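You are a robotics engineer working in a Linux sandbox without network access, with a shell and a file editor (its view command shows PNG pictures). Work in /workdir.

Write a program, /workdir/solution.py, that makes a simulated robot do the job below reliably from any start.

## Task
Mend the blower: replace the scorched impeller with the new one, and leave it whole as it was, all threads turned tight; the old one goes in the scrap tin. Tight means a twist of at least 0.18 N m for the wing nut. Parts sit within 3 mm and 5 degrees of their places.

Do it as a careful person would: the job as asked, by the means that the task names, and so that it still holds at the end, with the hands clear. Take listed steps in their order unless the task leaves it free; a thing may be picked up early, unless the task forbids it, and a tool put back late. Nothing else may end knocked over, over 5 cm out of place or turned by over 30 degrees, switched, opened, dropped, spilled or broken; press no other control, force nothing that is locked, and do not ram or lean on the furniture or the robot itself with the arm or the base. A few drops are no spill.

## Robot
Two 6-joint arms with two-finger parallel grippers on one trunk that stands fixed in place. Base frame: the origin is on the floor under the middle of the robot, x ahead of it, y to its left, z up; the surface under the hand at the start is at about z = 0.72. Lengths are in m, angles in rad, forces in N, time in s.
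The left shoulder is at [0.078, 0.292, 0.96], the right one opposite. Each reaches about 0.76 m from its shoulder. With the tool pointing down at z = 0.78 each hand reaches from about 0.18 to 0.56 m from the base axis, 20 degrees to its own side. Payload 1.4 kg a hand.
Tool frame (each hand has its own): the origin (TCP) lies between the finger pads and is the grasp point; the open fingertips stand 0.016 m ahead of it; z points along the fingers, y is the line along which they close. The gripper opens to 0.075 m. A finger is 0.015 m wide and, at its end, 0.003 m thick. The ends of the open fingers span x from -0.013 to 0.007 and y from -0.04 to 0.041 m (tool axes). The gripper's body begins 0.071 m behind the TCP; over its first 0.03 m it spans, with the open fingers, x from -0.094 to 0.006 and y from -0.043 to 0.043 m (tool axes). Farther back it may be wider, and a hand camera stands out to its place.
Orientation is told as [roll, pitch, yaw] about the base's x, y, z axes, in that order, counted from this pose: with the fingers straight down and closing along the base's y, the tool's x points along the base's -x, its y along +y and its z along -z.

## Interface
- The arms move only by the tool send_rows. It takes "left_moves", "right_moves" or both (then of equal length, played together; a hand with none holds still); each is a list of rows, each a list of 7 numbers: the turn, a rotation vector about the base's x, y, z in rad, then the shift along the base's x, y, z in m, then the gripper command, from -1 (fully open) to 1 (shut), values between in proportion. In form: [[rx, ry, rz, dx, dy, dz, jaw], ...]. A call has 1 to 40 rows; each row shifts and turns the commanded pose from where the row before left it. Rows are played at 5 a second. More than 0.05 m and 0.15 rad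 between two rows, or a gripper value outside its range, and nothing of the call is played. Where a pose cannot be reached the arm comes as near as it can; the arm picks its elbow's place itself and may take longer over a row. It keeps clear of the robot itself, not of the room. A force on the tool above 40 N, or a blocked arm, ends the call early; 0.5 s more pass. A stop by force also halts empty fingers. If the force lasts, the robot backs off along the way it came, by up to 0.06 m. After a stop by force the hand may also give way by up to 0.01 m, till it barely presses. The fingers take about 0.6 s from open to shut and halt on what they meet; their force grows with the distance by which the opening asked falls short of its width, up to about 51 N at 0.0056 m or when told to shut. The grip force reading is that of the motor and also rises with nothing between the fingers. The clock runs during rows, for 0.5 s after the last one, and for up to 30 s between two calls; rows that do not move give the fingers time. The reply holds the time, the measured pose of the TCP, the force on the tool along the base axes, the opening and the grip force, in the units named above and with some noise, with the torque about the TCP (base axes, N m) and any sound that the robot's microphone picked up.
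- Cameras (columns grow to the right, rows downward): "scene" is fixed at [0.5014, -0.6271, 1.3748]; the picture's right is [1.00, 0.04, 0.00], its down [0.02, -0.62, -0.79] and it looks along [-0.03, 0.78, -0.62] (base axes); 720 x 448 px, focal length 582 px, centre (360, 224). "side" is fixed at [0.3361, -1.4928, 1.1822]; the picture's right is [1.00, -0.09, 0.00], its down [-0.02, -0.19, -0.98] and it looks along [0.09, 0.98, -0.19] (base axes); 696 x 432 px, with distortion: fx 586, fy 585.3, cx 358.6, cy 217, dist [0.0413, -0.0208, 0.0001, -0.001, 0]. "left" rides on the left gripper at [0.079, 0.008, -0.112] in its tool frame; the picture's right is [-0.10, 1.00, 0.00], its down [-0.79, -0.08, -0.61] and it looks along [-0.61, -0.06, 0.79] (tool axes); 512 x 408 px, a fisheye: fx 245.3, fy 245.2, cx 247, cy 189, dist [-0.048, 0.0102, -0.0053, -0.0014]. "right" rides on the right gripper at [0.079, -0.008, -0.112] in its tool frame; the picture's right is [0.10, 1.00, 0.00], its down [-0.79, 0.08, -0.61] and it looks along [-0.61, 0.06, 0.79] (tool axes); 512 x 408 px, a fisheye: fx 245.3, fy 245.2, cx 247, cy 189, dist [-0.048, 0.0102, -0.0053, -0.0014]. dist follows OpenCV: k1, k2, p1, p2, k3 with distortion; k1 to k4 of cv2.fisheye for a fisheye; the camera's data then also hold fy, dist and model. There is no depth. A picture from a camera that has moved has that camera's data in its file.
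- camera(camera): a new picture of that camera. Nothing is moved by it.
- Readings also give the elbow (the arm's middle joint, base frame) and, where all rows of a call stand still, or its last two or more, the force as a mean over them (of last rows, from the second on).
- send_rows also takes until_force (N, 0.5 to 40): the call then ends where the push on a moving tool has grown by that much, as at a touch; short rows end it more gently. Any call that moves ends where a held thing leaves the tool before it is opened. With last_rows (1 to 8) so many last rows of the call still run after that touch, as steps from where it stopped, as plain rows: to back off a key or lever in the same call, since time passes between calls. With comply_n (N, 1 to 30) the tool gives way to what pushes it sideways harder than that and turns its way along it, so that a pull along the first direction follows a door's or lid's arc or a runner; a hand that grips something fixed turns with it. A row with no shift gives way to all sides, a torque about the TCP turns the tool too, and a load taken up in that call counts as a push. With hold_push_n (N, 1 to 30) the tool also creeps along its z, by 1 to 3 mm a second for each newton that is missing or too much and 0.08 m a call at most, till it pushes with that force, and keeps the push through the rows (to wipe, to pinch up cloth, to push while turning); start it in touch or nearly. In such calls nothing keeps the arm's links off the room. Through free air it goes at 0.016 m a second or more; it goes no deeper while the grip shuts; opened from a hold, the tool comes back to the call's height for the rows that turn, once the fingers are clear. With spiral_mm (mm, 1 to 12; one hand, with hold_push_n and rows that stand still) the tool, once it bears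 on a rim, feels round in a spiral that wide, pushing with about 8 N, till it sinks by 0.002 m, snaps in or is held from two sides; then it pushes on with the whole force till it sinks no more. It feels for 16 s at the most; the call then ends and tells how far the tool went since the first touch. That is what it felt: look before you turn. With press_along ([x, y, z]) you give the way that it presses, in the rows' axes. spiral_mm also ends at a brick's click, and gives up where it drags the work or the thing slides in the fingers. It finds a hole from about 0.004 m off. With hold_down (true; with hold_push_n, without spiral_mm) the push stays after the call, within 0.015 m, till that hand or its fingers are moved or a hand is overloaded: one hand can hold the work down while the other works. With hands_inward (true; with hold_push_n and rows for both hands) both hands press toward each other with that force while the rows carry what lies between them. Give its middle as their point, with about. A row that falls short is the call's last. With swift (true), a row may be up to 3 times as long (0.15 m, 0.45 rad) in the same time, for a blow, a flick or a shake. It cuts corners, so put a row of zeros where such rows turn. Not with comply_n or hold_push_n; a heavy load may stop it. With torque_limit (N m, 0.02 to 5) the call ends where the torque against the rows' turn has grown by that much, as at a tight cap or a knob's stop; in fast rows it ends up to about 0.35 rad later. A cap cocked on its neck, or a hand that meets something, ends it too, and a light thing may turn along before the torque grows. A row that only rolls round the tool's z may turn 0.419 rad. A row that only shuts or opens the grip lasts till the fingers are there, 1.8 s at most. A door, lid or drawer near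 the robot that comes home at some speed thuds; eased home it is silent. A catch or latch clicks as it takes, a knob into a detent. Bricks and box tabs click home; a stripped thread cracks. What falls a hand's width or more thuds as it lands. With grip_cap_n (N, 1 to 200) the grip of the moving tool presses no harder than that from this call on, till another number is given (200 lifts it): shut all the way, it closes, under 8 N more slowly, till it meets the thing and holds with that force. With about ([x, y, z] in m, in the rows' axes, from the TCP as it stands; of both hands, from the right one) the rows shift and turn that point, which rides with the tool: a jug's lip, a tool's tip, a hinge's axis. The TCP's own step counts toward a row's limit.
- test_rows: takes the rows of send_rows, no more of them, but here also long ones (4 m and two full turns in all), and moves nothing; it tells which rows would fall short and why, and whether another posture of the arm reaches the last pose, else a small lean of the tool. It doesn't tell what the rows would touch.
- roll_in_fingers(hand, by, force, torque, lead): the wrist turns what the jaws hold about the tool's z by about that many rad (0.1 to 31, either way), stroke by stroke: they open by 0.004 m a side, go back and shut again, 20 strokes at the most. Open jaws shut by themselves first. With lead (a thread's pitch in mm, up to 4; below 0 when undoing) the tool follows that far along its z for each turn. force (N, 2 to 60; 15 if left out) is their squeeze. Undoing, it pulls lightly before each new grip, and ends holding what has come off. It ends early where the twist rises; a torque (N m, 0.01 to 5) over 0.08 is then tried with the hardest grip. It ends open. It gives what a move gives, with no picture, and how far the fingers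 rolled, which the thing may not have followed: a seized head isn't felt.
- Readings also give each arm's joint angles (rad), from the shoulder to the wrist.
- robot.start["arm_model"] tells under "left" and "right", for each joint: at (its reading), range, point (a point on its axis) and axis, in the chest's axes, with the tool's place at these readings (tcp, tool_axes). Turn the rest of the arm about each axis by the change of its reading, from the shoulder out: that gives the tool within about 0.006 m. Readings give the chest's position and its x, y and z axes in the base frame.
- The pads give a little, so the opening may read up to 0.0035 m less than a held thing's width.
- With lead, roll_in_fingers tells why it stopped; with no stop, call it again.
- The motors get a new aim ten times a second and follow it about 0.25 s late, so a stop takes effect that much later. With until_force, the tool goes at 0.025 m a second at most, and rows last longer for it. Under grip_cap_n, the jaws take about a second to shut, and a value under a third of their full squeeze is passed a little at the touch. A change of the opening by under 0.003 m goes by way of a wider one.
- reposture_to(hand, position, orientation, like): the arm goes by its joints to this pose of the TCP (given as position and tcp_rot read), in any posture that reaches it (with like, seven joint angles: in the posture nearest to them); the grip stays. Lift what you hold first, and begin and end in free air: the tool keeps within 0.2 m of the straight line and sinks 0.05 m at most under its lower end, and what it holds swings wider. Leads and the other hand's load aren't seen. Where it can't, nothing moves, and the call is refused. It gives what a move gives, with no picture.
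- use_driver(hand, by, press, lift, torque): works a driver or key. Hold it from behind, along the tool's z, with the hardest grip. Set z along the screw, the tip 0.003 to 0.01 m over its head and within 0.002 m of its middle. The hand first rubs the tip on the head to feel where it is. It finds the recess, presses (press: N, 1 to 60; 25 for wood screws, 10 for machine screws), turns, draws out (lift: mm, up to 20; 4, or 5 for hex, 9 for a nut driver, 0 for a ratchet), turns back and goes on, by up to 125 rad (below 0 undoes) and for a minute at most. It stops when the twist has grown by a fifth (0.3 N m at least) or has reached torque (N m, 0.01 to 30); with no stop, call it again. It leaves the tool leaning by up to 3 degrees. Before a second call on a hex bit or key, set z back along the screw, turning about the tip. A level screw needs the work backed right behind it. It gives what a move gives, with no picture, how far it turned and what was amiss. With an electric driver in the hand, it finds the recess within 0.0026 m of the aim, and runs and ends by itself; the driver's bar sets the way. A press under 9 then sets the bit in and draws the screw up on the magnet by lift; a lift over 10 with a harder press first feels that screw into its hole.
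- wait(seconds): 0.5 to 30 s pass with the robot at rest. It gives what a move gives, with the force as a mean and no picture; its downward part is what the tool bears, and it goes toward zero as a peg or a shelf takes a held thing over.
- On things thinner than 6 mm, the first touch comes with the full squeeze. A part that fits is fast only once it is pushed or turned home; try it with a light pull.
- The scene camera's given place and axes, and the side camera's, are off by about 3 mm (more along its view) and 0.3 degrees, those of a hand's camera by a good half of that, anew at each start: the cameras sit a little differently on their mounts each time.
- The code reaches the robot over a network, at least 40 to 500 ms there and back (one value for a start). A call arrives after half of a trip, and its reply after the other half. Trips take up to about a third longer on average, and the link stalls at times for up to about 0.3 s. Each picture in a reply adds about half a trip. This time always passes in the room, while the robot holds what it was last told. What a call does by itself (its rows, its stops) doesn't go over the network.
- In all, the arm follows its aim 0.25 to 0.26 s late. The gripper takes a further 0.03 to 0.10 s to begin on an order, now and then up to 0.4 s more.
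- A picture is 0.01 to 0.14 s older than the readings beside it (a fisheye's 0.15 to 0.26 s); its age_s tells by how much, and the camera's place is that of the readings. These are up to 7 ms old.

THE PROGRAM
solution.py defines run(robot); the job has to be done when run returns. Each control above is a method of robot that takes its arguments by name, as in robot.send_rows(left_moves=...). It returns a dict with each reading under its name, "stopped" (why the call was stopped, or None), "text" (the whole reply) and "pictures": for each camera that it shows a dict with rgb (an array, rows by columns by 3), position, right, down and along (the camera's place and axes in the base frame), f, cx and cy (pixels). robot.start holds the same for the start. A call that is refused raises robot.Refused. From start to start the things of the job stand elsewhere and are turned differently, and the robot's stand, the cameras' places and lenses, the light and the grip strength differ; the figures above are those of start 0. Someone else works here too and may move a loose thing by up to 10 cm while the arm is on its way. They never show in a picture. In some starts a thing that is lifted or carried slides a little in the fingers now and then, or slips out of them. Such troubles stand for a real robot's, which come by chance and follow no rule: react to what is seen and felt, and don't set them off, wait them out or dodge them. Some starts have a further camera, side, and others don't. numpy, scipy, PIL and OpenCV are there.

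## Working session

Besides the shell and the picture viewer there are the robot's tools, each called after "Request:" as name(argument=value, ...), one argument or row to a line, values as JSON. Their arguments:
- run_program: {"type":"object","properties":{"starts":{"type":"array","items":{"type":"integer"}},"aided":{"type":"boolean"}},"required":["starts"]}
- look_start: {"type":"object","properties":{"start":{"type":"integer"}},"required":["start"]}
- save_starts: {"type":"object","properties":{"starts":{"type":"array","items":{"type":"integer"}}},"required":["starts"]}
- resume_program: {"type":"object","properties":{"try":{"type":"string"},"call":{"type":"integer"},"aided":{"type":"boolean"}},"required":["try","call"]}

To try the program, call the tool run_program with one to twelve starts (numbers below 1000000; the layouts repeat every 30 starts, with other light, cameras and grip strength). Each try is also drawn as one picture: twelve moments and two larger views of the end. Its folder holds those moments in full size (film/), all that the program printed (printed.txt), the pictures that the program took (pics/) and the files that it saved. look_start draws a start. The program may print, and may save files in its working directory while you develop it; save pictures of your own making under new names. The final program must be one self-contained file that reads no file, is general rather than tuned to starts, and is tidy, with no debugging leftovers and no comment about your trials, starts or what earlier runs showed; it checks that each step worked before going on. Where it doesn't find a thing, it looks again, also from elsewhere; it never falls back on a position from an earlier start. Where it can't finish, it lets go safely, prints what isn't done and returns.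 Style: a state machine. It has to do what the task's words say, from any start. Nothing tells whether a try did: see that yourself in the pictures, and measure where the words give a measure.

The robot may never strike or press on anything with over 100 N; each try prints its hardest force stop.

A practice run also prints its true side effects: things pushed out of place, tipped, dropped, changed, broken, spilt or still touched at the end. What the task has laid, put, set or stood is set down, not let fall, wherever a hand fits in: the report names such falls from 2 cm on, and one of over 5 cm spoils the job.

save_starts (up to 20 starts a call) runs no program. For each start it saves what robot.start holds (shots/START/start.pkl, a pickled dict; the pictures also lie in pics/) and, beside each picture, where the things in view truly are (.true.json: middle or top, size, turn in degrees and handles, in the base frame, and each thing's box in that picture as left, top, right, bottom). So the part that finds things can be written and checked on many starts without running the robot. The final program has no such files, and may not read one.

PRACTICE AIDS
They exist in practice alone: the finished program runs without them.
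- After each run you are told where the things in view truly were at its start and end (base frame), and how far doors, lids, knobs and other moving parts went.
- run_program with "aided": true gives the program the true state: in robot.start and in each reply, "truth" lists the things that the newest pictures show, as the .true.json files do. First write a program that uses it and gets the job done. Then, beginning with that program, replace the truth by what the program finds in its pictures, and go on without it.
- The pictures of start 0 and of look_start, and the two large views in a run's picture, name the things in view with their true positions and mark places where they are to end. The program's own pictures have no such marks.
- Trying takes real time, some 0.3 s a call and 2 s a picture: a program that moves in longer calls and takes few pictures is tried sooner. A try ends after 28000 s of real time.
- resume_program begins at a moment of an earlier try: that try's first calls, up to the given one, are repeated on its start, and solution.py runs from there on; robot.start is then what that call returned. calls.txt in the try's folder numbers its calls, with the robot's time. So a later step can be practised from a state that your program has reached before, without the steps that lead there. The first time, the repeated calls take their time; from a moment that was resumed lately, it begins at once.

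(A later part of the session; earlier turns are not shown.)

View /tmp/o1.png

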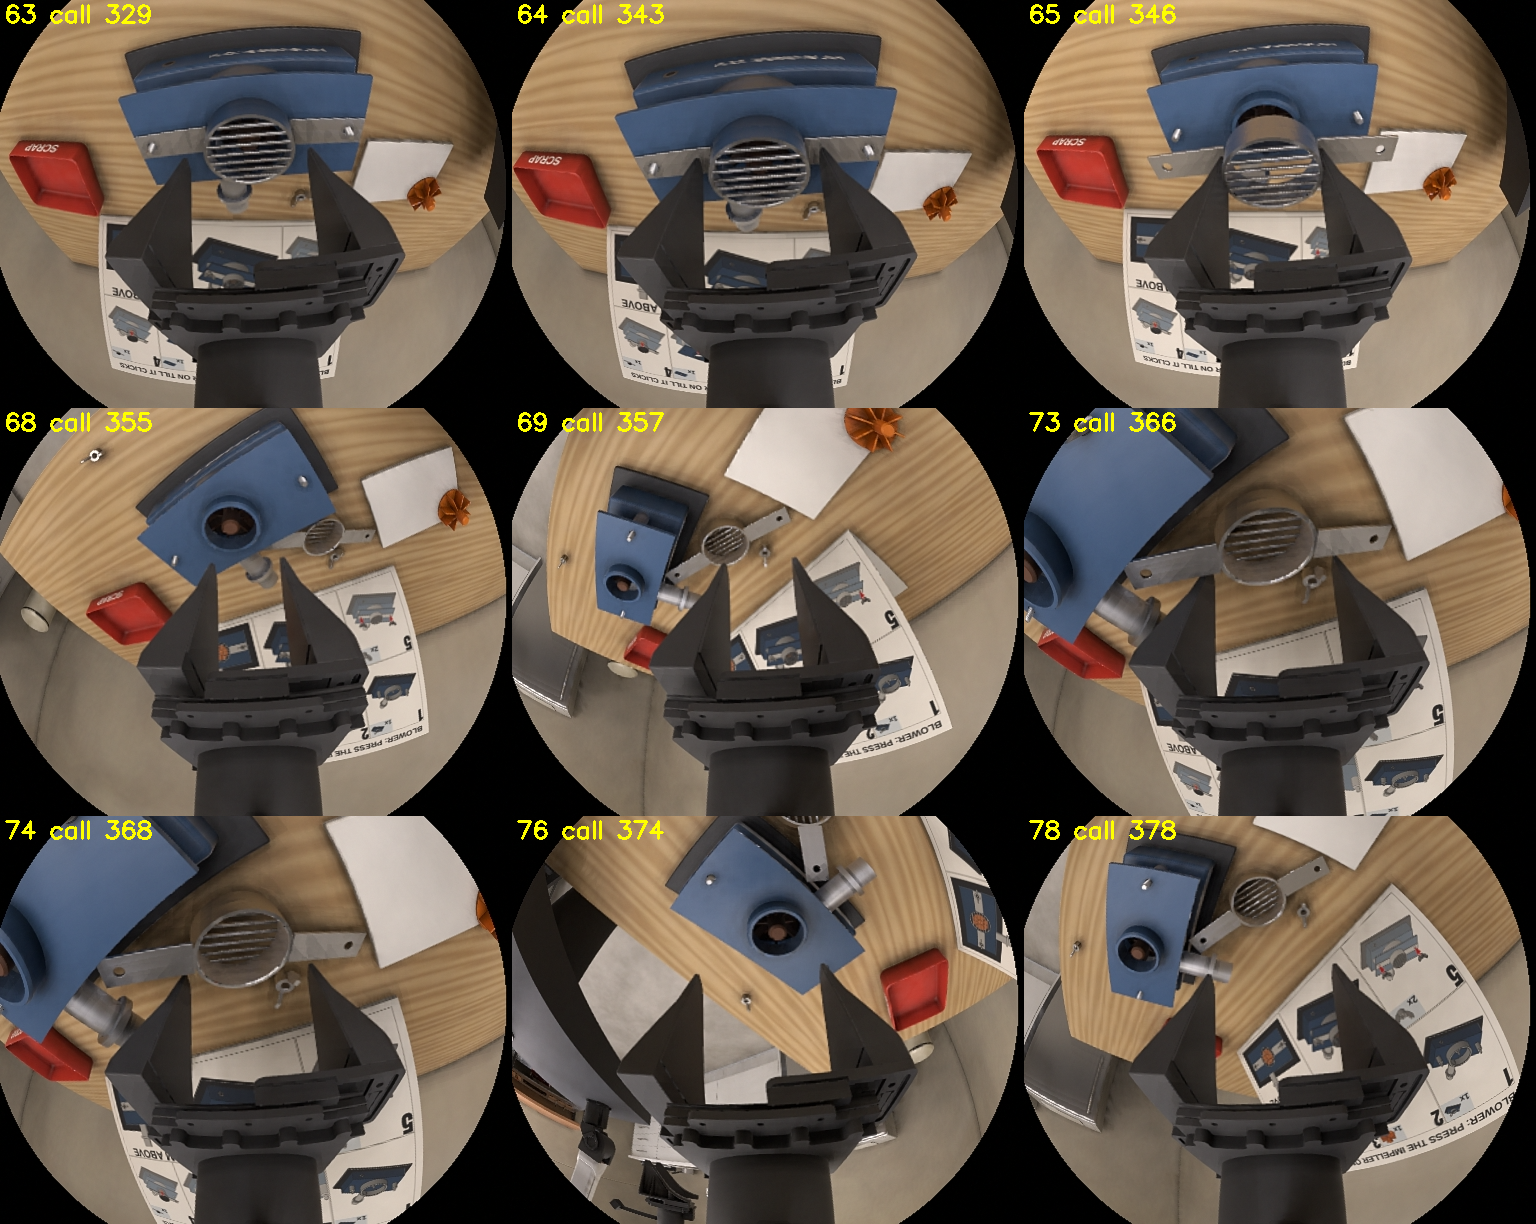

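View /tmp/o2.png

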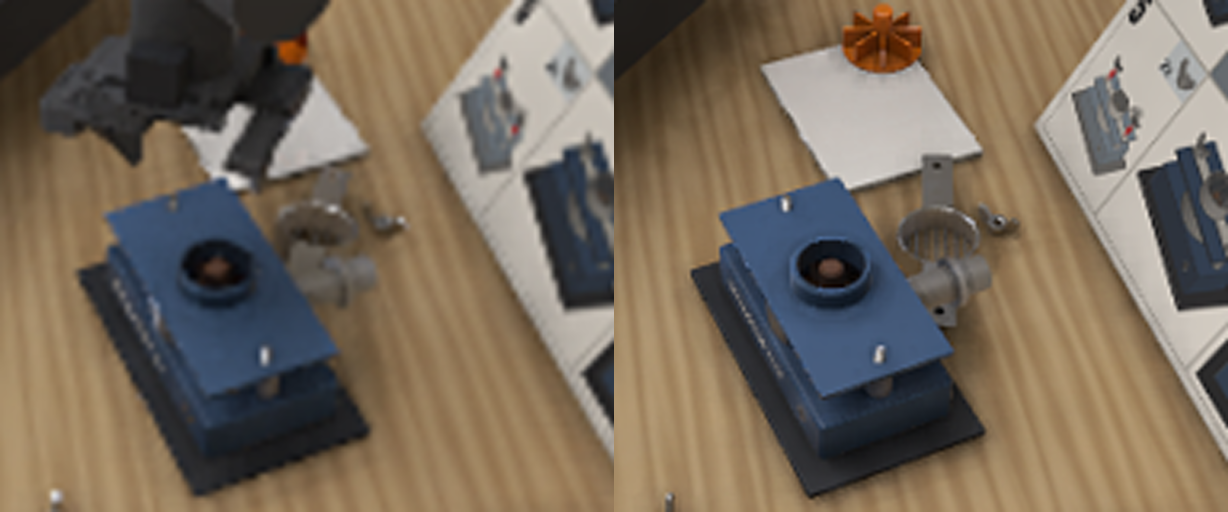

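```bash
cd /workdir/runs; for f in 02[1-9]_* 03*_*; do if grep -qs -E "left the tool|slipped|did not come along" $f/printed.txt $f/out.txt; then echo "== $f"; cat $f/printed.txt $f/out.txt 2>/dev/null | grep -B1 -A3 -E "left the tool|slipped|did not come along" | cut -c1-130 | head -12; fi; done | head -170; ls | cut -d_ -f1 | uniq -c | tail -18 | tr '\n' ' '
```

```text
== 021_start16
[556 841] DELIVER fan cover on the table 7
[557 843]    > ['stopped in row 9 (left hand): the held thing left the tool; the commanded pose is now the measured one'] M [0.06,
Trouble: the left arm was stopped: stopped in row 9 (left hand): the held thing left the tool; the commanded pose is now the measu
[557 843] RECOVER fan cover on the table 7
[565 857] TAKE fan cover on the table 7
[568 861]    find fan cover loose 88.6 true [ 97.2 -99.7   0. ] yaw -166 tilt 5 err [2.7 2.9 7.4] -0deg slant 4.9
== 021_start24
[171 251]    grip 0.0315 41.4 miss [-0.6 -0.6 -2.4] tipB [-72.7   0.5  77.1]
[172 252]    > ['stopped in row 4 (left hand): the held thing left the tool; the commanded pose is now the measured one'] M [0.0, 
Trouble: the left arm was stopped: stopped in row 4 (left hand): the held thing left the tool; the commanded pose is now the measu
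[172 252] RECOVER wing nut on the table 10
[180 265] TAKE wing nut on the table 10
[194 284]    grip 0.0121 43.3 miss [ 0.8 -1.6  1.8] tipB [-73.6  -1.   81.3]
--
[1261 1807]    > ['stops so far: 1, the hardest at 40 N'] M [-0.04, -0.03, -0.01] w 0.0461
[1262 1809]    > ['stops so far: 1, the hardest at 40 N', 'stopped in row 1 (left hand): the held thing left the tool; the command
[1262 1809]    grip 0.0132 40.2 miss [ 0.2  2.5 -0.2] tipB [74.5  0.2 78.2]
[1263 1816]    > ['stops so far: 1, the hardest at 40 N'] M [0.13, 0.02, 0.04] w 0.0132
[1263 1816]    turn -180 False z 76.5 Mz 0.04 miss [-0.2  6.  -0.9] w 0.0132 trim 0.0
== 022_start34
[388 701]    grip 0.0576 43.0 miss [-0.5 -0.9 -0.3] tipB [-0.2  1.8 77.9]
[389 704]    > ['stopped in row 9 (left hand): the held thing left the tool; the commanded pose is now the measured one'] M [-0.02
Trouble: the left arm was stopped: stopped in row 9 (left hand): the held thing left the tool; the commanded pose is now the measu
[389 704] RECOVER finger guard on the table 8
[391 707] LOOK_AGAIN finger guard on the table 8
[403 732] TAKE finger guard on the table 8
== 022_start41
[338 525]    turn 91 False z 82.0 Mz -0.04 miss [ 1.5 -1.3  2.4] w 0.031 trim 0.0
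[339 526]    > ['stopped in row 2 (left hand): the held thing left the tool; the commanded pose is now the measured one'] M [0.1, 
Trouble: the left arm was stopped: stopped in row 2 (left hand): the held thing left the tool; the commanded pose is now the measu
[339 526] RECOVER wing nut on the table 10
[341 529] LOOK_AGAIN wing nut on the table 10
[353 551] TAKE wing nut on the table 10
== 024_start59
Done: the fan cover is on the blower.
Trouble: the left arm was stopped: stopped in row 16 (left hand): the held thing left the tool; the commanded pose is now the meas
Trouble: the finger guard is not where it was.
Trouble: the finger guard is not where it was.
Trouble: the finger guard is not where it was.
== 024_start65
Done: the new impeller is on the blower.
Trouble: the left arm was stopped: stopped in row 9 (left hand): the held thing left the tool; the commanded pose is now the measu
Done: the fan cover is on the blower.
Done: the finger guard is on the blower.
The wing nut is tight, at a twist of 0.60 N m.
== 025_start54
[75 134]    turn 90 False z 76.6 Mz -0.1 miss [-0.9  0.4 -0.5] w 0.0327 trim 0.0
[83 144]    > ['stopped in row 1 (left hand): the held thing left the tool; the commanded pose is now the measured one'] M [-0.07,
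[83 144]    grip 0.0134 40.3 miss [ 0.9 -1.3  3.9] tipB [-73.4  -1.1  82.1]
[84 146]    turn 91 False z 76.8 Mz -0.02 miss [-1.3 -0.1 -0.7] w 0.0134 trim 0.0
[90 154]    grip 0.0326 40.9 miss [-0.4  0.  -0.4] tipB [-72.    0.4  77.9]
== 025_start57
[745 1089]    turn -7 False z 78.3 Mz 0.54 miss [ 0.3  0.  -0.3] w 0.0301 trim 0.8
[746 1090]    > ['stopped in row 3 (left hand): the held thing left the tool; the commanded pose is now the measured one'] M [0.03
[746 1090]    turn -7 False z 78.3 Mz -0.05 miss [0. 0. 0.] w 0.0129 trim 0.8
[747 1092]    turn -7 False z 78.3 Mz 0.08 miss [ 0.9  1.1 -0.1] w 0.0128 trim 0.8
[748 1093]    turn -26 False z 78.2 Mz 0.02 miss [ 0.6  0.9 -0. ] w 0.0128 trim 0.8
== 028_start32
[383 615]    grip 0.0513 42.8 miss [ 0.2 -0.   0.1] tipB [-0.3 -0.1 75.9]
[384 618]    > ['stopped in row 9 (left hand): the held thing left the tool; the commanded pose is now the measured one'] M [0.0, 
Trouble: the left arm was stopped: stopped in row 9 (left hand): the held thing left the tool; the commanded pose is now the measu
[384 618] RECOVER fan cover on the table 7
[386 620] LOOK_AGAIN fan cover on the table 7
[388 624]    see 0 99 453 chi 1 tip [ 19.6   5.  148.7] corr [0. 0. 0.]
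== 030_start71
Done: the wing nut is on the table.
Trouble: the left arm was stopped: stopped in row 2 (left hand): the held thing left the tool; the commanded pose is now the measu
Done: the wing nut is on the table.
Done: the finger guard is on the table.
Done: the fan cover is on the table.
== 032_start101
[325 531]    NUT 0.806 124
[326 532]    > ['stopped in row 4 (left hand): the held thing left the tool; the commanded pose is now the measured one'] M [0.08,
[326 532]    turn 90 False z 77.5 Mz 0.08 miss [0. 0. 0.] w 0.0123 trim 0.0 M [0.08, 0.06] F [-1.7, 0.7, -0.3] tip [72.2 11.  77.9
[334 543]    grip 0.0129 38.0 miss [-0.6  0.1  1.5] tipB [72.   0.6 80.4]
[334 543]    NUT 0.806 106
--
[1118 1821]    turn -7 False z 77.4 Mz 0.08 miss [-2.4  0.4  0.9] w 0.0294 trim 0.0 M [0.09, 0.01] F [2.4, -3.1, 0.5] tip [-69.9  
[1119 1823]    > ['stopped in row 3 (left hand): the held thing left the tool; the commanded pose is now the measured one'] M [-0.
[1119 1823]    turn -7 False z 77.4 Mz 0.0 miss [0. 0. 0.] w 0.013 trim 0.0 M [-0.01, 0.12] F [7.3, -3.8, 0.6] tip [-71.8   5.5  7
[1120 1826]    turn -67 False z 77.2 Mz 0.04 miss [-0.8  1.1 -1. ] w 0.0125 trim 0.0 M [0.05, -0.14] F [-3.3, 0.5, 1.0] tip [-66.2
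[1127 1836]    grip 0.0314 42.7 miss [-0.7  1.   1.4] tipB [-71.3   1.1  80. ]
== 032_start131
[301 432]    NUT 0.805 143
[302 434]    > ['stopped in row 6 (left hand): the held thing left the tool; the commanded pose is now the measured one'] M [0.16,
[302 434]    turn 90 False z 76.6 Mz -0.01 miss [0. 0. 0.] w 0.0127 trim 0.0 M [0.16, 0.15] F [8.3, -1.3, 2.1] tip [68.2  8.8 78.6
[308 441]    grip 0.0122 40.5 miss [-2.5  0.3  1. ] tipB [71.2  2.4 79.2]
[308 441]    NUT 0.805 132
== 032_start71
[103 192]    turn 90 False z 77.4 Mz -0.07 miss [ 0.6 -1.7  3.3] w 0.0126 trim 0.0 M [0.13, 0.17] F [4.0, -1.7, 0.8] tip [-73.4  -
[109 201]    > ['stopped in row 1 (left hand): the held thing left the tool; the commanded pose is now the measured one'] M [0.11,
[109 201]    grip 0.0126 39.5 miss [ 1.1 -4.3 -0.3] tipB [-75.6  -3.   78.5]
[109 201]    NUT 0.806 144
[110 204]    turn 90 False z 77.6 Mz -0.1 miss [-0.9 -0.8  1.3] w 0.0126 trim 0.0 M [0.11, -0.04] F [-6.7, 3.0, 0.9] tip [-70.3  -
--
[312 502]    NUT 0.806 -38
[313 504]    > ['stopped in row 5 (left hand): the held thing left the tool; the commanded pose is now the measured one'] M [-0.08
[313 504]    turn 90 False z 77.0 Mz 0.09 miss [0. 0. 0.] w 0.0039 trim 0.0 M [-0.08, -0.02] F [0.5, 0.3, 2.0] tip [66.4 16.4 77.5
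[322 515]    grip 0.0134 46.2 miss [ 0.4  1.4 -0.7] tipB [73.4  0.1 77.7]
[322 515]    NUT 0.806 -74
--
== 033_start123
[983 1687]    NUT 0.805 -25
[984 1688]    > ['stopped in row 3 (left hand): the held thing left the tool; the commanded pose is now the measured one'] M [-0.0
[984 1688]    turn -89 False z 76.0 Mz -0.16 miss [0. 0. 0.] w 0.0087 trim 1.6 M [-0.08, -0.17] F [-3.1, 1.4, 0.6] tip [-66.2  -6.
[995 1702]    grip 0.0124 38.5 miss [ 2.4  0.8 -2.6] tipB [-74.2  -1.5  77.2]
[995 1702]    NUT 0.805 -21
--
[1022 1742]    NUT 0.805 -27
[1023 1743]    > ['stopped in row 3 (left hand): the held thing left the tool; the commanded pose is now the measured one'] M [0.0
[1023 1743]    turn -91 False z 76.0 Mz -0.09 miss [0. 0. 0.] w 0.0067 trim 1.6 M [0.05, -0.21] F [-8.6, 1.3, -0.5] tip [-61.3   4
[1027 1747]    see 0.7651317642581079 94 124 chi 6 tip [-67.2   3.3  87. ] corr [ 0.   2.3 -0.6]
[1032 1754]    grip 0.013 44.3 miss [ 0.9 -1.5 -0.2] tipB [-73.4   1.3  79.6]
--
== 033_start191
[936 1399]    turn -90 False z 78.5 Mz 0.11 miss [-0.1  2.9 -2.8] w 0.0127 trim 0.0 M [-0.05, -0.04] F [-0.7, -1.0, 1.0] tip [74.7
[943 1408]    > ['stopped in row 1 (left hand): the held thing left the tool; the commanded pose is now the measured one'] M [-0.0
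[943 1408]    grip 0.0125 39.2 miss [-0.7  1.2  0.6] tipB [72.8  1.2 83.8]
[943 1408]    NUT 0.808 76
[944 1412]    turn -90 False z 78.2 Mz 0.09 miss [-2.3  4.  -0.9] w 0.0124 trim 0.0 M [0.09, 0.03] F [-9.3, 1.5, 0.0] tip [76.1  2
== 037_start82
Done: the wing nut is on the table.
Trouble: the left arm was stopped: stopped in row 7 (left hand): the held thing left the tool; the commanded pose is now the measu
Trouble: the finger guard is not where it was.
Trouble: the finger guard is not where it was.
Trouble: the finger guard was not felt where it was seen.
== 037_start84
Done: the fan cover is on the blower.
Trouble: the left arm was stopped: stopped in row 9 (left hand): the held thing left the tool; the commanded pose is now the measu
Done: the finger guard is on the blower.
The wing nut is tight, at a twist of 0.47 N m.
Done: the wing nut is on the blower.
     10 020      12 021      12 022      12 023      12 024       4 025       1 026       1 027      12 028       1 029      12 030       1 031       4 032      10 033       1 034       1 035       1 036      12 037 
```

```bash
cd /workdir/src; cat f_eyes.py
```

```text
# ---------------------------------------------------------------- keeping track of the things

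TILTS = [(0, 0, 0), (0.02, 0, 0), (0.015, 0, 0.3), (0.015, 0, -0.3), (0.015, 0.35, 0), (0.015, -0.35, 0)]


def agreed(fitters, pose, spread):
    """Fits a pose to one picture after the other; returns its support, how many pictures show it, and the pose."""
    support = views = 0
    for fitter in fitters:
        fit = fitter.fit(inv(fitter.picture.pose) @ pose, spread, 10, 0.05)
        if fit.good > max(15, 0.3 * fit.seen):
            pose, views = fitter.picture.pose @ fit.pose, views + (fit.good > 0.36 * fit.seen)
            spread = np.linalg.inv(np.linalg.inv(spread) + fit.information) + doubt(0.02, 0.02, 0.003, 0.003)
        support += fit.good ** 2 / fit.seen
    return support, views, pose


class Eyes:
    """Finds and follows the things with the working hand's camera."""

    def __init__(self, arm):
        self.arm, self.calibration = arm, arm.calibration
        self.blower, self.tin, self.table = make_blower(), make_tin(), None
        self.nuts, self.guard, self.cover = [make_nut(1), make_nut(-1)], make_guard(), make_cover()
        self.old = make_impeller('scorched impeller', 'brown', 'any', None)
        self.new = make_impeller('new impeller', 'orange', 'orange', 0.018)
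        self.new.state, self.new.pose = 'loose', None
        self.parts = [self.cover, self.guard, *self.nuts, self.old, self.new]
        self.aside, self.shunned = -0.17, []

    def held(self):
        return next((part for part in self.parts if part.state == 'held'), None)

    def where(self, thing):
        """A thing's pose in the base frame."""
        if thing.state == 'fitted':
            return self.blower.pose @ thing.pose
        return self.arm.camera() @ thing.pose if thing.state == 'held' else thing.pose

    def set_height(self, part, height):
        """Moves a part along the line of sight to the height at which it was felt."""
        pose, camera = self.where(part), self.arm.camera()
        ray = (pose - camera)[:3, 3]
        pose = shift(*ray * (height - pose[2, 3]) / ray[2]) @ pose
        part.pose = inv(camera) @ pose if part.state == 'held' else pose

    def look(self):
        """A picture; a part in the hand is measured in it and then masked."""
        picture, part = self.arm.look(), self.held()
        if part and part not in self.nuts:
            self.follow(picture, part)
        for shape in part.shapes if part else ():
            picture.hide(carry(part.pose, shape.corners))
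        return picture

    def follow(self, picture, part):
        """Measures a part in the hand, where it may have sunk and turned."""
        spread = doubt(0.01 if part.may_tilt else 0.003, 0.04, 0.0006, 0.003)
        across = inv(self.calibration.seat @ part.pose)[:3, 1]
        spread[3:, 3:] += np.outer(across, across) * 0.0015 ** 2
        fitter, weight = EdgeFit(picture, part.shapes), np.linalg.inv(spread)
        fit = fitter.refine(part.pose, part.pose, weight)
        if fit.good < 0.6 * fit.seen:
            slides = product(np.linspace(0, 0.012, 4), np.linspace(-0.14, 0.14, 5))
            slid = max((fitter.refine(part.pose @ flat(0, 0, -drop, yaw), part.pose, weight) for drop, yaw in slides),
                       key=lambda fit: fit.good)
            fit = slid if slid.good > 1.15 * fit.good else fit
        if fit.good > max(20, 0.3 * fit.seen):
            part.pose = fit.pose

    def fitter(self, picture, thing):
        """An edge fit for a thing; the blower's takes in the parts that are on it."""
        shapes = list(thing.shapes)
        for part in self.parts if thing is self.blower else ():
            if part.state == 'fitted':
                shapes += [Placed(part.pose, shape, mute=part is not self.cover) for shape in part.shapes]
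            elif part is self.cover and part.state == 'loose' and apart(part.pose, self.calibration.blower) < 0.1:
                shapes += [Placed(part.home, shape, mute=True) for shape in part.shapes]
        return EdgeFit(picture, shapes)

    def see_blower(self, picture=None, reach=30):
        """Corrects the arm's calibration by a view of the blower; returns how well it was seen, 0 if not at all."""
        picture = picture or self.look()
        seen = self.calibration.observe(self.fitter(picture, self.blower), reach)
        picture.pose, self.blower.pose = self.arm.camera(), self.calibration.blower
        return seen

    def hover(self, point, height, roll=0.0, lean=0.2):
        pose = hand_at([*point[:2], TABLE + height], self.arm.bearing(point) + roll, lean)
        return self.arm.nearest(shift(*-0.02 * towards(self.arm.bearing(point))) @ pose)

    def travel(self, goal):
        """Goes as near to a goal as the arm reaches, over the things on the table and round the leaflet."""
        part, table, goal = self.held(), self.table, self.arm.nearest(goal)
        height, here = TRAVEL + (part.grip.height if part else 0), self.arm.pose()
        if table and apart(here, goal) > 0.15:
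            way = here[:3, 3] + np.linspace(0.25, 0.75, 5)[:, None] * (goal - here)[:3, 3]
            room = table.headroom(way)
            if room.min() < 0.13:
                point = way[room.argmin()] - (0.15 - room.min()) * towards(heading(table.leaflet.pose) + np.pi / 2)
                turn = self.arm.bearing(point) - self.arm.bearing(goal[:3, 3])
                via = turned(frame(goal[:3, :3], [*point[:2], height + 0.016]), point, turn)
                self.arm.travel(self.arm.nearest(via), height)
        self.arm.travel(goal, height)

    def views_of(self, thing):
        """Pictures of the place where a thing is taken to be, from those sides where the hand has room."""
        for roll in (0, -0.9, 0.9):
            pose = self.hover(thing.pose[:3, 3], 0.15, roll)
            if self.table.leaflet.distance(self.table.leaflet.pose, carry(pose, HAND)).min() > 0.02:
                self.travel(pose)
                yield self.look()

    def sweep(self):
        """Pictures of the whole table from above, from other places than the last time."""
        pictures = []
        for bearing in np.radians([-25, -45, -5, 15, 40, 65]) + self.aside:
            point = self.arm.base + 0.25 * towards(bearing) + (TABLE + 0.275) * UP
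            self.arm.travel(hand_at(point, bearing, 0.28 - 0.12 * bearing), point[2] - 0.01)
            pictures.append(self.look())
            if self.blower.pose is not None and abs(self.arm.bearing(self.blower.pose[:3, 3]) - bearing) < 0.6:
                self.see_blower(pictures[-1])
        self.aside = 0 if self.aside else -0.17
        return pictures

    def confirm(self, picture, thing, pose):
        """A thing's pose by its edges, from a rough one, and the share of them that bears it out."""
        spread = doubt(0.08 if thing.may_tilt else 0.003, 0.1, 0.005, 0.004)
        starts = [pose]
        if thing is self.tin:
            spread, starts = doubt(0.01, 0.1, 0.01, 0.001), [pose, pose @ flat(0, 0, 0, np.pi / 2)]
        elif thing is self.blower:
            spread = doubt(0.03, 0.1, 0.015, 0.015)
        fitter = self.fitter(picture, thing)
        fits = [fitter.fit(inv(picture.pose) @ start, spread, 10, 0.05) for start in starts]
        return max(((fit.good / fit.seen * (fit.good > 15), picture.pose @ fit.pose) for fit in fits), key=first)

    def sightings(self, picture, thing, middle, reach):
        """Poses of a thing near a middle that its colour and its edges bear out, as (score, pose)."""
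        found, alone = [], thing in self.nuts and reach > 0.03
        for score, pose in search(picture, thing, middle, reach, alone):
            if thing in self.nuts:
                clear = all(other.distance(other.pose, pose[:3, 3]) > 0.004
                            for other in self.parts if other is not thing and other.state == 'loose')
                if score > 0.42 + 0.12 * alone and clear:
                    found.append((score, pose))
            elif score > 0.4:
                borne, pose = self.confirm(picture, thing, pose)
                if borne > 0.33:
                    found.append((score * borne, pose))
        return sorted(found, key=first, reverse=True)

    def in_range(self, thing, point):
        return norm((point - self.arm.base)[:2]) < (0.88 if thing is self.tin else 0.7)

    def patches(self, pictures, thing, middles):
        """Pairs of a picture and a middle that it shows; without middles, these cover the table."""
        middles = middles or [middle for middle in level_grid([0.45, 0.2, TABLE], 0.44, 0.22).reshape(-1, 3)
                              if middle[0] > 0.1 and self.in_range(thing, middle)]
        return [(picture, np.array(middle)) for picture, middle in product(pictures, middles)
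                if picture.from_above(level_grid(middle, 0.1, 0.05))[1].any()]

    def candidates(self, pictures, thing, middles=None):
        """Where the thing may stand, near the middles or else anywhere on the table, the likeliest first."""
        found = [sighting for picture, middle in self.patches(pictures, thing, middles)
                 for sighting in self.sightings(picture, thing, middle, 0.12)]
        poses = [pose for _, pose in sorted(found, key=first, reverse=True) if self.in_range(thing, pose[:3, 3])]
        return [pose for i, pose in enumerate(poses) if all(apart(pose, other) > 0.05 for other in poses[:i])]

    def landings(self, pictures, part, middles=None):
        """Like `candidates`, for a part that may have fallen and lie tilted; several views must agree."""
        fitters, guesses = {picture: EdgeFit(picture, part.shapes) for picture in pictures}, []
        rough = [(score, pose, picture) for picture, middle in self.patches(pictures, part, middles)
                 for score, pose in search(picture, part, middle, 0.15) if self.in_range(part, pose[:3, 3])]
        for (_, pose, picture), (rise, *tilt) in product(sorted(rough, key=first, reverse=True)[:10], TILTS):
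            ray = (pose - picture.pose)[:3, 3]
            start = shift(*ray * rise / ray[2]) @ pose @ frame(rot([*tilt, 0]), 0)
            guesses.append(agreed([fitters[picture]], start, doubt(0.15, 0.1, 0.008, 0.012)) + (picture,))
        found = []
        for _, _, pose, picture in sorted(guesses, key=first, reverse=True)[:6]:
            others = [fitter for fitter in fitters.values() if fitter.picture is not picture]
            found.append(agreed([fitters[picture]] + others, pose, doubt(0.08, 0.05, 0.005, 0.01)))
        return [pose for _, views, pose in sorted(found, key=first, reverse=True) if views > 1]

    def find_blower(self):
        """Finds the blower and calibrates the arm by views of it from several sides."""
        before, self.blower.pose, calibration = self.blower.pose, None, self.calibration
        for pose in self.candidates(self.sweep(), self.blower)[:3]:
            pose = pose if before is None else self.blower.same_way(pose, before)
            known, seen = (calibration.origin, calibration.state.copy(), calibration.spread.copy()), []
            calibration.place_blower(flat(*pose[:2, 3], TABLE, heading(pose)), 0.02, 0.1)
            for view in ((0.2, 0, 0.1), (0.16, 0, 0.3), (0.13, -1.3, 0.2), (0.13, 1.3, 0.2), (0.12, 0, 0)):
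                self.arm.travel(self.hover(calibration.blower[:3, 3], *view), TABLE + (0.12 if seen else 0.26))
                seen.append(self.see_blower(reach=60 if len(seen) < 2 else 30))
                if not any(seen):
                    break
            if np.mean(seen[-3:]) > 0.48:
                return
            calibration.origin, calibration.state, calibration.spread = known
        self.blower.pose = before
        raise Trouble('the blower was not found')

    def find(self, thing):
        """Measures a thing from where the hand is; returns how far it is from where it was taken to be."""
        before, picture = self.where(thing), self.look()
        if thing.state == 'fitted':
            self.see_blower(picture)
            return apart(self.where(thing), before)
        middle = np.r_[before[:2, 3], TABLE] if thing is self.tin else before[:3, 3]
        if thing in self.nuts:
            found = self.sightings(picture, thing, middle, 0.012) or self.sightings(picture, thing, middle, 0.13)
        else:
            borne, pose = self.confirm(picture, thing, before)
            found = [(0.7 * borne, pose)] if borne > 0.33 else []
            for reach in (0.02, 0.13) if borne < 0.62 else ():
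                found += self.sightings(picture, thing, middle, reach)
        if not found:
            raise Trouble(f'the {thing.name} is not where it was')
        return self.note(thing, max(found, key=first)[1])

    def note(self, thing, pose):
        """Keeps a loose thing's new pose; returns how far it has moved."""
        moved, thing.pose = apart(thing.pose, pose), thing.same_way(pose, thing.pose)
        if moved > 0.025:
            for part in self.parts:
                part.spot = None
        return moved

    def seek(self, thing, pictures):
        """Looks for a loose thing about its last place, on the blower too, and then all over the table."""
        middles = [[*thing.pose[:2, 3], TABLE]]
        if thing is not self.tin and apart(thing.pose, self.blower.pose) < 0.2:
            middles.append(carry(self.blower.pose, (thing.home[2, 3] + 0.003) * UP))
        places = self.landings if thing.may_tilt else self.candidates
        found = places(pictures + list(self.views_of(thing)), thing, middles) or places(self.sweep(), thing)
        if not found:
            raise Trouble(f'the {thing.name} was not found')
        self.note(thing, found[0])

    def in_tin(self, part):
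        return part.state == 'loose' and self.tin.distance(self.tin.pose, [*part.pose[:2, 3], TABLE]) < 0.001

    def in_place(self, part):
        """Whether a part that has just been let go is seen level in its place on the blower."""
        home = self.blower.pose @ part.home
        self.find(part)
        self.set_height(part, home[2, 3])
        return apart(part.pose, home) < 0.004 and slant(part.pose) < 0.07

    def survey(self):
        """Maps the table, finds the tin and the new impeller, and chooses a place for each part that comes off."""
        pictures = self.sweep()
        for roll in (-1.3, 1.3):
            self.arm.travel(self.hover(self.blower.pose[:3, 3], 0.24, roll, 0.1), TABLE + 0.24)
            pictures.append(self.look())
            self.see_blower(pictures[-1])
        self.table = Table(pictures, self.blower)
        for thing in (self.tin, self.new):
            if thing.pose is None:
                thing.pose = next(iter(self.candidates(pictures, thing)), None)
            if thing.pose is None:
                raise Trouble(f'the {thing.name} was not found')
        for part in self.parts:
            part.spot = None
        for part in (self.cover, self.guard, *self.nuts):
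            if part.state == 'fitted':
                self.spot_for(part)

    def spot_for(self, part):
        """The place on the table that is kept for a part."""
        if part.spot is None:
            others = [other for other in self.parts if other is not part]
            taken = [(other, other.pose) for other in [*others, self.tin, self.blower] if other.state == 'loose']
            taken += [(other, other.spot) for other in others if other.spot is not None]
            part.spot = self.table.spot_for(part, self.arm.base, taken + self.shunned)
        return part.spot
```

```bash
cd /workdir/src; cat c_arm.py
```

```text
# ---------------------------------------------------------------- an arm's kinematics and their errors

JOINTS = [0, 1, 3, 4, 5, 6]


class Chain:
    """The six moving joints of one arm, as its motors see them."""

    def __init__(self, start, hand):
        model = start['arm_model'][hand]
        chest = frame(np.array(start['chest axes']).T, start['chest position'])
        self.zero = np.array(model['at'])[JOINTS]
        self.limits = np.array(model['range'])[JOINTS].T
        self.points = carry(chest, model['point'])[JOINTS]
        axes = np.array(model['axis'])[JOINTS] @ chest[:3, :3].T
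        self.axes = axes / np.linalg.norm(axes, axis=1, keepdims=True)
        self.tool = frame(orthonormal(chest[:3, :3] @ np.array(model['tool_axes']).T), carry(chest, model['tcp']))

    def links(self, q):
        """The tool's pose, and each joint's axis and a point on it."""
        R, p, axes, points = np.eye(3), np.zeros(3), [], []
        for axis, point, angle in zip(self.axes, self.points, q - self.zero):
            axes.append(R @ axis)
            points.append(R @ point + p)
            R = R @ rot(axis * angle)
            p = points[-1] - R @ point
        return frame(R, p) @ self.tool, np.array(axes), np.array(points)

    def pose(self, q):
        return self.links(q)[0]

    def jacobian(self, q):
        T, axes, points = self.links(q)
        return T, np.vstack([axes.T, cross(axes, T[:3, 3] - points).T])

    def solve(self, goal, q):
        """Joint angles for a pose, from a seed; None if there are none nearby."""
        for _ in range(30):
            T, J = self.jacobian(q)
            miss = np.r_[rotvec(goal[:3, :3] @ T[:3, :3].T), goal[:3, 3] - T[:3, 3]]
            if abs(miss).max() < 1e-5:
                return q
            step = np.linalg.solve(J.T @ J + 1e-6 * np.eye(6), J.T @ miss)
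            q = q + step * min(1, 0.4 / abs(step).max())
        return None

    def loads(self, q):
        """Rough gravity torques at the joints."""
        T, axes, points = self.links(q)
        centres = np.array([points[1:3].mean(0), points[2:4].mean(0), points[3:5].mean(0), points[5],
                            carry(T, [-0.035, 0, -0.1])])
        weights = -9.8 * np.array([1.2, 1.0, 0.45, 0.4, 0.9]) * (np.arange(5) + 2 > np.arange(6)[:, None])
        levers = np.einsum('jm,jmk->jk', weights, centres[None] - points[:, None])
        return (cross(levers, UP) * axes).sum(1)


class Calibration:
    """A Kalman filter for where an arm truly is, fed by its camera's views of the blower.

    Its state: joint offsets, sag under load, play (which fades as the arm moves on), the
    camera's seat on the hand, and the blower's pose.
    """

    OFFSET, SAG, PLAY, SEAT, BLOWER = (slice(6 * i, 6 * i + 6) for i in range(5))
    PLAY_SPREAD = np.array([2, 2, 2, 4, 5, 5]) / 1000

    def __init__(self, chain, mount):
        self.chain, self.mount = chain, mount
        self.origin, self.seen_from = np.eye(4), chain.zero
        self.forget()

    def forget(self):
        self.state = np.zeros(30)
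        self.spread = np.diag(np.r_[[0.025] * 6, 0, 0.002, 0.003, 0.012, 0.02, 0.02, self.PLAY_SPREAD,
                                    [0.003] * 3, 0.0012, 0.0012, 0.002, np.zeros(6)] ** 2)

    def place_blower(self, pose, distance, angle):
        self.origin = pose
        self.state[self.BLOWER] = self.spread[self.BLOWER] = self.spread[:, self.BLOWER] = 0
        self.spread[self.BLOWER, self.BLOWER] = np.diag(np.r_[1e-4, 1e-4, angle, distance, distance, 1e-3] ** 2)

    @property
    def blower(self):
        return self.origin @ exp6(self.state[self.BLOWER])

    @property
    def seat(self):
        return self.mount @ exp6(self.state[self.SEAT])

    def kept(self, q):
        return np.exp(-abs(q - self.seen_from).max() / 0.6)

    def bend(self, q):
        """True joint angles less those read."""
        x = self.state
        return x[self.OFFSET] + x[self.SAG] * self.chain.loads(q) + x[self.PLAY] * self.kept(q)

    def move_to(self, q):
        kept = 0.9 * self.kept(q)
        self.state[self.PLAY] *= kept
        self.spread[self.PLAY] *= kept
        self.spread[:, self.PLAY] *= kept
        self.spread[self.PLAY, self.PLAY] += np.diag((1 - kept ** 2) * self.PLAY_SPREAD ** 2)
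        self.spread[self.BLOWER, self.BLOWER] += np.diag([0, 0, 5e-4, 5e-5, 5e-5, 0]) ** 2
        self.seen_from = q

    def tool(self, state):
        """The tool in the blower's axes."""
        q = self.seen_from
        true = q + state[self.OFFSET] + state[self.SAG] * self.chain.loads(q) + state[self.PLAY]
        return inv(self.origin @ exp6(state[self.BLOWER])) @ self.chain.pose(true)

    def view(self, state):
        """The blower in the camera's axes."""
        return inv(self.tool(state) @ self.mount @ exp6(state[self.SEAT]))

    def observe(self, fitter, reach):
        """Fits the blower's edges and takes the result in; returns the share that fits, or 0 if too few do."""
        expected = self.view(self.state)
        J = np.array([log6(inv(expected) @ self.view(self.state + d)) for d in np.eye(30) * 1e-5]).T / 1e-5
        spread = J @ self.spread @ J.T + np.eye(6) * 1e-8
        T, information, good, seen = fitter.fit(expected, spread, reach)
        if good < max(30, 0.33 * seen):
            return 0
        weight = np.linalg.inv(spread)
        gain = self.spread @ J.T @ weight
        for _ in range(3):
            self.state = self.state + gain @ log6(inv(self.view(self.state)) @ T)
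        self.spread = self.spread - gain @ (spread - np.linalg.inv(information + weight)) @ gain.T
        return good / seen

    def feel(self, point, height):
        """Takes in that a point of the tool touches the blower at this height."""
        now, *moved = [carry(self.tool(self.state + d), point)[2] for d in np.eye(31, 30, -1) * 1e-5]
        slope = (np.array(moved) - now) / 1e-5
        gain = self.spread @ slope / (slope @ self.spread @ slope + 0.0003 ** 2)
        self.state = self.state + gain * (height - now)
        self.spread = self.spread - np.outer(gain, slope @ self.spread)


# ---------------------------------------------------------------- moving an arm

class Trouble(Exception):
    """A step did not work."""


class Slip(Trouble):
    """The fingers have lost their hold."""


class Link:
    """The robot, with its newest readings."""

    def __init__(self, robot):
        self.robot, self.readings = robot, robot.start
        self.gains = colour_gains(np.float32(robot.start['pictures']['left']['rgb']))
        self.heard = ''

    def call(self, name, **arguments):
        try:
            reply = getattr(self.robot, name)(**arguments)
        except self.robot.Refused as refusal:
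            raise Trouble(f'the robot refused: {refusal}') from None
        if 'left_position' in reply:
            self.readings = reply
        self.heard += str(reply.get('heard', ''))
        return reply

    def picture(self, camera):
        return Picture(self.call('camera', camera=camera)['pictures'][camera], self.gains)


def jaw_for(width):
    return float(np.clip(1 - 2 * width / 0.075, -1, 1))


def easing(steps):
    """Shares of a way of so many full steps, slowing down toward its end."""
    shares = np.cumsum([1.0] * max(1, int(np.ceil(steps - 0.6))) + [0.45, 0.15])
    return shares / shares[-1]


class Friction:
    """A Kalman filter for how far the joints trail their commands, fed by free moves.

    Its state: the error of the command that is kept track of (a turn and a shift), each
    joint's steady lag, and its drag, which counts along the way that it has last moved.
    """

    ERROR = np.array([3, 3, 3, 1, 1, 1]) / 1000
    NOISE = np.array([3, 4, 6, 5, 4, 4]) / 1000

    def __init__(self):
        self.state = np.r_[np.zeros(6), 0, -4, -3, 0, 0, 0, 3.5, 12.5, 7, 5.5, 5.5, 6] / 1000
        self.spread = np.diag(np.r_[np.zeros(6), [0.002] * 12] ** 2)

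    def unsettle(self, amount):
        self.spread[:6, :6] += np.diag((amount * self.ERROR) ** 2)

    @staticmethod
    def shares(loads):
        """The shoulder's drag grows with its load."""
        return np.array([1, 0.4 + 0.06 * loads[1], 1, 1, 1, 1])

    def lag_and_drag(self, loads):
        return self.state[6:12], np.maximum(self.state[12:], 0.001) * self.shares(loads)

    def learn(self, trailing, jacobian, loads, way, moved):
        """Takes in how far the joints that have moved trail; returns the tracked command's error."""
        self.spread += np.diag(np.r_[0.3 * self.ERROR, [0.0003] * 6, [0.00015] * 6] ** 2)
        H = np.hstack([np.linalg.inv(jacobian), np.eye(6), np.diag(way * self.shares(loads))])[moved]
        spread = H @ self.spread @ H.T + np.diag(self.NOISE[moved] ** 2)
        gain, most = self.spread @ H.T @ np.linalg.inv(spread), 2.5 * np.sqrt(np.diag(spread))
        state = self.state + gain @ np.clip(trailing[moved] - H @ self.state, -most, most)
        self.state, self.spread = np.r_[np.zeros(6), state[6:]], self.spread - gain @ H @ self.spread
        return state[:6]


class Arm:
    """Moves one arm through true poses, adding to each command what friction takes away."""

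    def __init__(self, link, hand):
        self.link, self.hand = link, hand
        start = link.robot.start
        self.chain = Chain(start, hand)
        self.base = self.chain.points[0] * [1, 1, 0]
        self.calibration = Calibration(self.chain, inv(self.read_pose()) @ Picture(start['pictures'][hand]).pose)
        self.friction, self.jaw = Friction(), jaw_for(self.read('width'))
        self.start_over(2)

    def start_over(self, doubt):
        """Takes the robot's command to be where the arm is, as it is after a stop."""
        self.command, self.commanded, self.goal = self.read_pose(), self.joints(), self.pose()
        self.way = np.zeros(6)
        self.friction.unsettle(doubt)

    def read(self, name):
        return self.link.readings[f'{self.hand}_{name}']

    def read_pose(self):
        roll, pitch, yaw = self.read('tcp_rot')
        return frame(rot(UP * yaw) @ rot([0, pitch, 0]) @ rot([roll, 0, 0]) @ TOOL_DOWN, self.read('position'))

    def joints(self):
        coarse = np.array(self.read('joint angles'))[JOINTS]
        fine = self.chain.solve(self.read_pose(), coarse)
        return coarse if fine is None else fine

    def pose(self):
        q = self.joints()
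        return self.chain.pose(q + self.calibration.bend(q))

    def miss(self):
        return self.pose()[:3, 3] - self.goal[:3, 3]

    def bearing(self, point):
        return np.arctan2(point[1] - self.base[1], point[0] - self.base[0])

    def roll(self, pose):
        return wrap(tool_yaw(pose) - self.bearing(pose[:3, 3]))

    def posture(self, pose):
        """True joint angles for a pose, with the elbow up; None if there are none."""
        side = self.chain.axes[0, 2]
        seed = [side * self.bearing(pose[:3, 3]), 0.3, 1.3, 1.4, np.pi / 2, -side * self.roll(pose)]
        return self.chain.solve(pose, np.array(seed))

    def readings_at(self, true):
        """The joint readings that go with true angles; None if the joints cannot go there."""
        if true is None:
            return None
        q = true - self.calibration.bend(true - self.calibration.bend(true))
        low, high = self.chain.limits
        return q if (q > low + 0.015).all() and (q < high - 0.015).all() and q[2] > 0.36 else None

    def reaches(self, pose, margin=0.006):
        farther = shift(*towards(self.bearing(pose[:3, 3])) * margin) @ pose
        return self.readings_at(self.posture(farther)) is not None and abs(self.roll(pose)) < 1.8

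    def nearest(self, pose, margin=0.003):
        """The pose, moved straight toward or away from the shoulder till it is in reach."""
        way = towards(self.bearing(pose[:3, 3])) * (-1 if apart(pose, shift(*self.base)) > 0.28 else 1)
        poses = (shift(*way * length) @ pose for length in 0.25 * np.linspace(0, 1, 16) ** 2)
        return next((pose for pose in poses if self.reaches(pose, margin)), pose)

    def look(self):
        """A picture whose pose is the camera's true one, as far as that is known."""
        picture = self.link.picture(self.hand)
        self.calibration.move_to(self.joints())
        picture.hide_gripper(self.calibration.seat, self.read('width'))
        picture.pose = self.camera()
        return picture

    def camera(self):
        return self.pose() @ self.calibration.seat

    def aim_at(self, pose):
        q = self.readings_at(self.posture(pose))
        if q is None:
            raise Trouble(f'a pose is out of the {self.hand} arm\'s reach')
        return q

    def follow(self, steps, learn=False, **options):
        """Plays poses; a number among them is a jaw opening, taken up while the tool stands still."""
        aims = [self.aim_at(step) if np.ndim(step) else None for step in steps]
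        rows, resting, travel = [], self.joints(), np.zeros(6)
        for step, q in zip(steps, aims):
            if q is None:
                self.jaw = jaw_for(step)
                rows.append([0.0] * 6 + [self.jaw])
                continue
            lag, drag = self.friction.lag_and_drag(self.chain.loads(q))
            moves = abs(q - resting) > 0.0007
            self.way = np.where(moves, np.sign(q - resting), self.way)
            travel, resting = travel + abs(q - resting) * moves, np.where(moves, q, resting)
            slack = np.clip(self.commanded - resting - lag, -drag, drag)
            self.commanded = resting + lag + np.where(travel > 0, self.way * drag, slack)
            rows += self.rows_to(self.chain.pose(self.commanded), options.get('swift'))
            self.goal = step
        stopped = self.send(rows, **options)
        if learn and travel.max() > 0.02:
            self.learn(travel > 0.02)
        return stopped

    def send(self, rows, **options):
        """Sends rows; returns whether the torque limit, if there is one, has ended them."""
        for i in range(0, len(rows), 40):
            reply = self.link.call('send_rows', **{f'{self.hand}_moves': rows[i:i + 40]}, **options)
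            fault = reply['stopped'] or next((key for key in reply if 'out of reach' in key), None)
            if fault:
                self.start_over(8 if 'reach' in fault else 3)
                if 'torque_limit' in options and 'torque' in fault:
                    return True
                raise (Slip if 'left the tool' in fault else Trouble)(f'the {self.hand} arm was stopped: {fault}')
        return False

    def rows_to(self, command, swift=False):
        """Rows from the last command to this one, rounded as the robot rounds them."""
        spin, way = rotvec(command[:3, :3] @ self.command[:3, :3].T), command[:3, 3] - self.command[:3, 3]
        parts = int(max(norm(way) / 0.049, norm(spin) / 0.148) / (3 if swift else 1)) + 1
        row = np.round(np.r_[spin, way] / parts, 4)
        self.command = frame(rot(row[:3] * parts) @ self.command[:3, :3], self.command[:3, 3] + row[3:] * parts)
        return [row.tolist() + [self.jaw]] * parts

    def learn(self, moved):
        q = self.joints()
        jacobian = self.chain.jacobian(q)[1]
        error = self.friction.learn(self.commanded - q, jacobian, self.chain.loads(q), self.way, moved)
        self.command = frame(rot(-error[:3]) @ self.command[:3, :3], self.command[:3, 3] - error[3:])
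        self.commanded = self.commanded - np.linalg.solve(jacobian, error)

    def shut(self):
        """Closes the fingers; returns their opening."""
        with suppress(Slip):
            self.follow([0.0], grip_cap_n=45)
        return self.read('width')

    def glide(self, start, goal, step):
        """Poses on a straight line, turning the way that the joints allow."""
        begin, end = self.posture(start), self.posture(goal)
        if begin is None or end is None:
            raise Trouble(f'a pose is out of the {self.hand} arm\'s reach')
        way = goal[:3, 3] - start[:3, 3]
        turn = max(abs(end - begin)[3:].max(), norm(rotvec(goal[:3, :3] @ start[:3, :3].T)))
        poses = [frame(self.chain.pose(begin + s * (end - begin))[:3, :3], start[:3, 3] + s * way)
                 for s in easing(max(norm(way) / step, turn / 0.13))]
        return [self.nearest(pose, 0) for pose in poses[:-1]] + [goal]

    def go(self, *goals, step=0.035, learn=True, **options):
        """Straight moves through the goals, which may include jaw openings."""
        steps, here = [], self.pose()
        for goal in goals:
            if np.ndim(goal):
                steps, here = steps + self.glide(here, goal, step), goal
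            else:
                steps.append(goal)
        self.follow(steps + [here], learn, **options)

    def travel(self, goal, height):
        """Goes to a goal; unless that is close by, with the fingertips at this height or more on the way."""
        here, way = self.pose(), []
        if apart(here, goal) > 0.03 or abs(self.roll(here) - self.roll(goal)) > 0.5:
            rises = [(pose, height - carry(pose, TIP)[2]) for pose in (here, goal)]
            way = [self.nearest(above(pose, rise)) for pose, rise in rises if rise > 0.003]
        self.go(*way, goal)

    def stretch(self, pose):
        """How far the arm is stretched out, from 0 to 1; the more, the softer it is and the coarser its steps."""
        return ramp(apart(pose, shift(*self.base)), 0.4, 0.51)

    def settle(self, goal):
        """Small corrections in free air, till the tool is as near to the goal as friction allows."""
        q, self.goal, within = self.aim_at(goal), goal, 0.0013 + 0.0008 * self.stretch(goal)
        levers = np.maximum(np.linalg.norm(self.chain.jacobian(q)[1][3:], axis=0), 0.1)
        (lag, drag), spent = self.friction.lag_and_drag(self.chain.loads(q)), 0.0
        for _ in range(7):
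            miss = norm(self.miss())
            if miss < within or spent > 0.016:
                break
            short, spent = q - self.joints(), spent + min(miss, 0.005)
            moves, way = abs(short) * levers > 0.3 * within, np.sign(short)
            onward = self.commanded + short * min(1, 0.005 / miss) + way * 0.0005
            back = q + lag + way * drag * 0.7
            self.commanded = np.where(moves, np.where(way == self.way, onward, back), self.commanded)
            self.way = np.where(moves, way, self.way)
            self.send(self.rows_to(self.chain.pose(self.commanded)) + [[0.0] * 6 + [self.jaw]])

    def descend(self, goal, depth=0.008):
        """Feels down to a goal and past it; returns how far above it the tool met something, or None."""
        height = level = self.pose()[2, 3] - goal[2, 3]
        track, lag, stall = [(level, height)], 0.0, 0.0055 + 0.003 * self.stretch(goal)
        while height > -depth:
            level -= 0.003 if lag > 0.002 else np.clip(level + 0.003, 0.004, 0.012)
            self.go(above(goal, level), step=0.006, learn=False)
            height = self.pose()[2, 3] - goal[2, 3]
            lag = height - level
            stalled = any(asked - level > stall and got - height < 0.002 for asked, got in track)
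            if lag > 0.015 or (lag > 0.004 and stalled) or apart(self.pose(), goal) > stall + 0.002:
                return height
            track.append((level, height))
        return None
```

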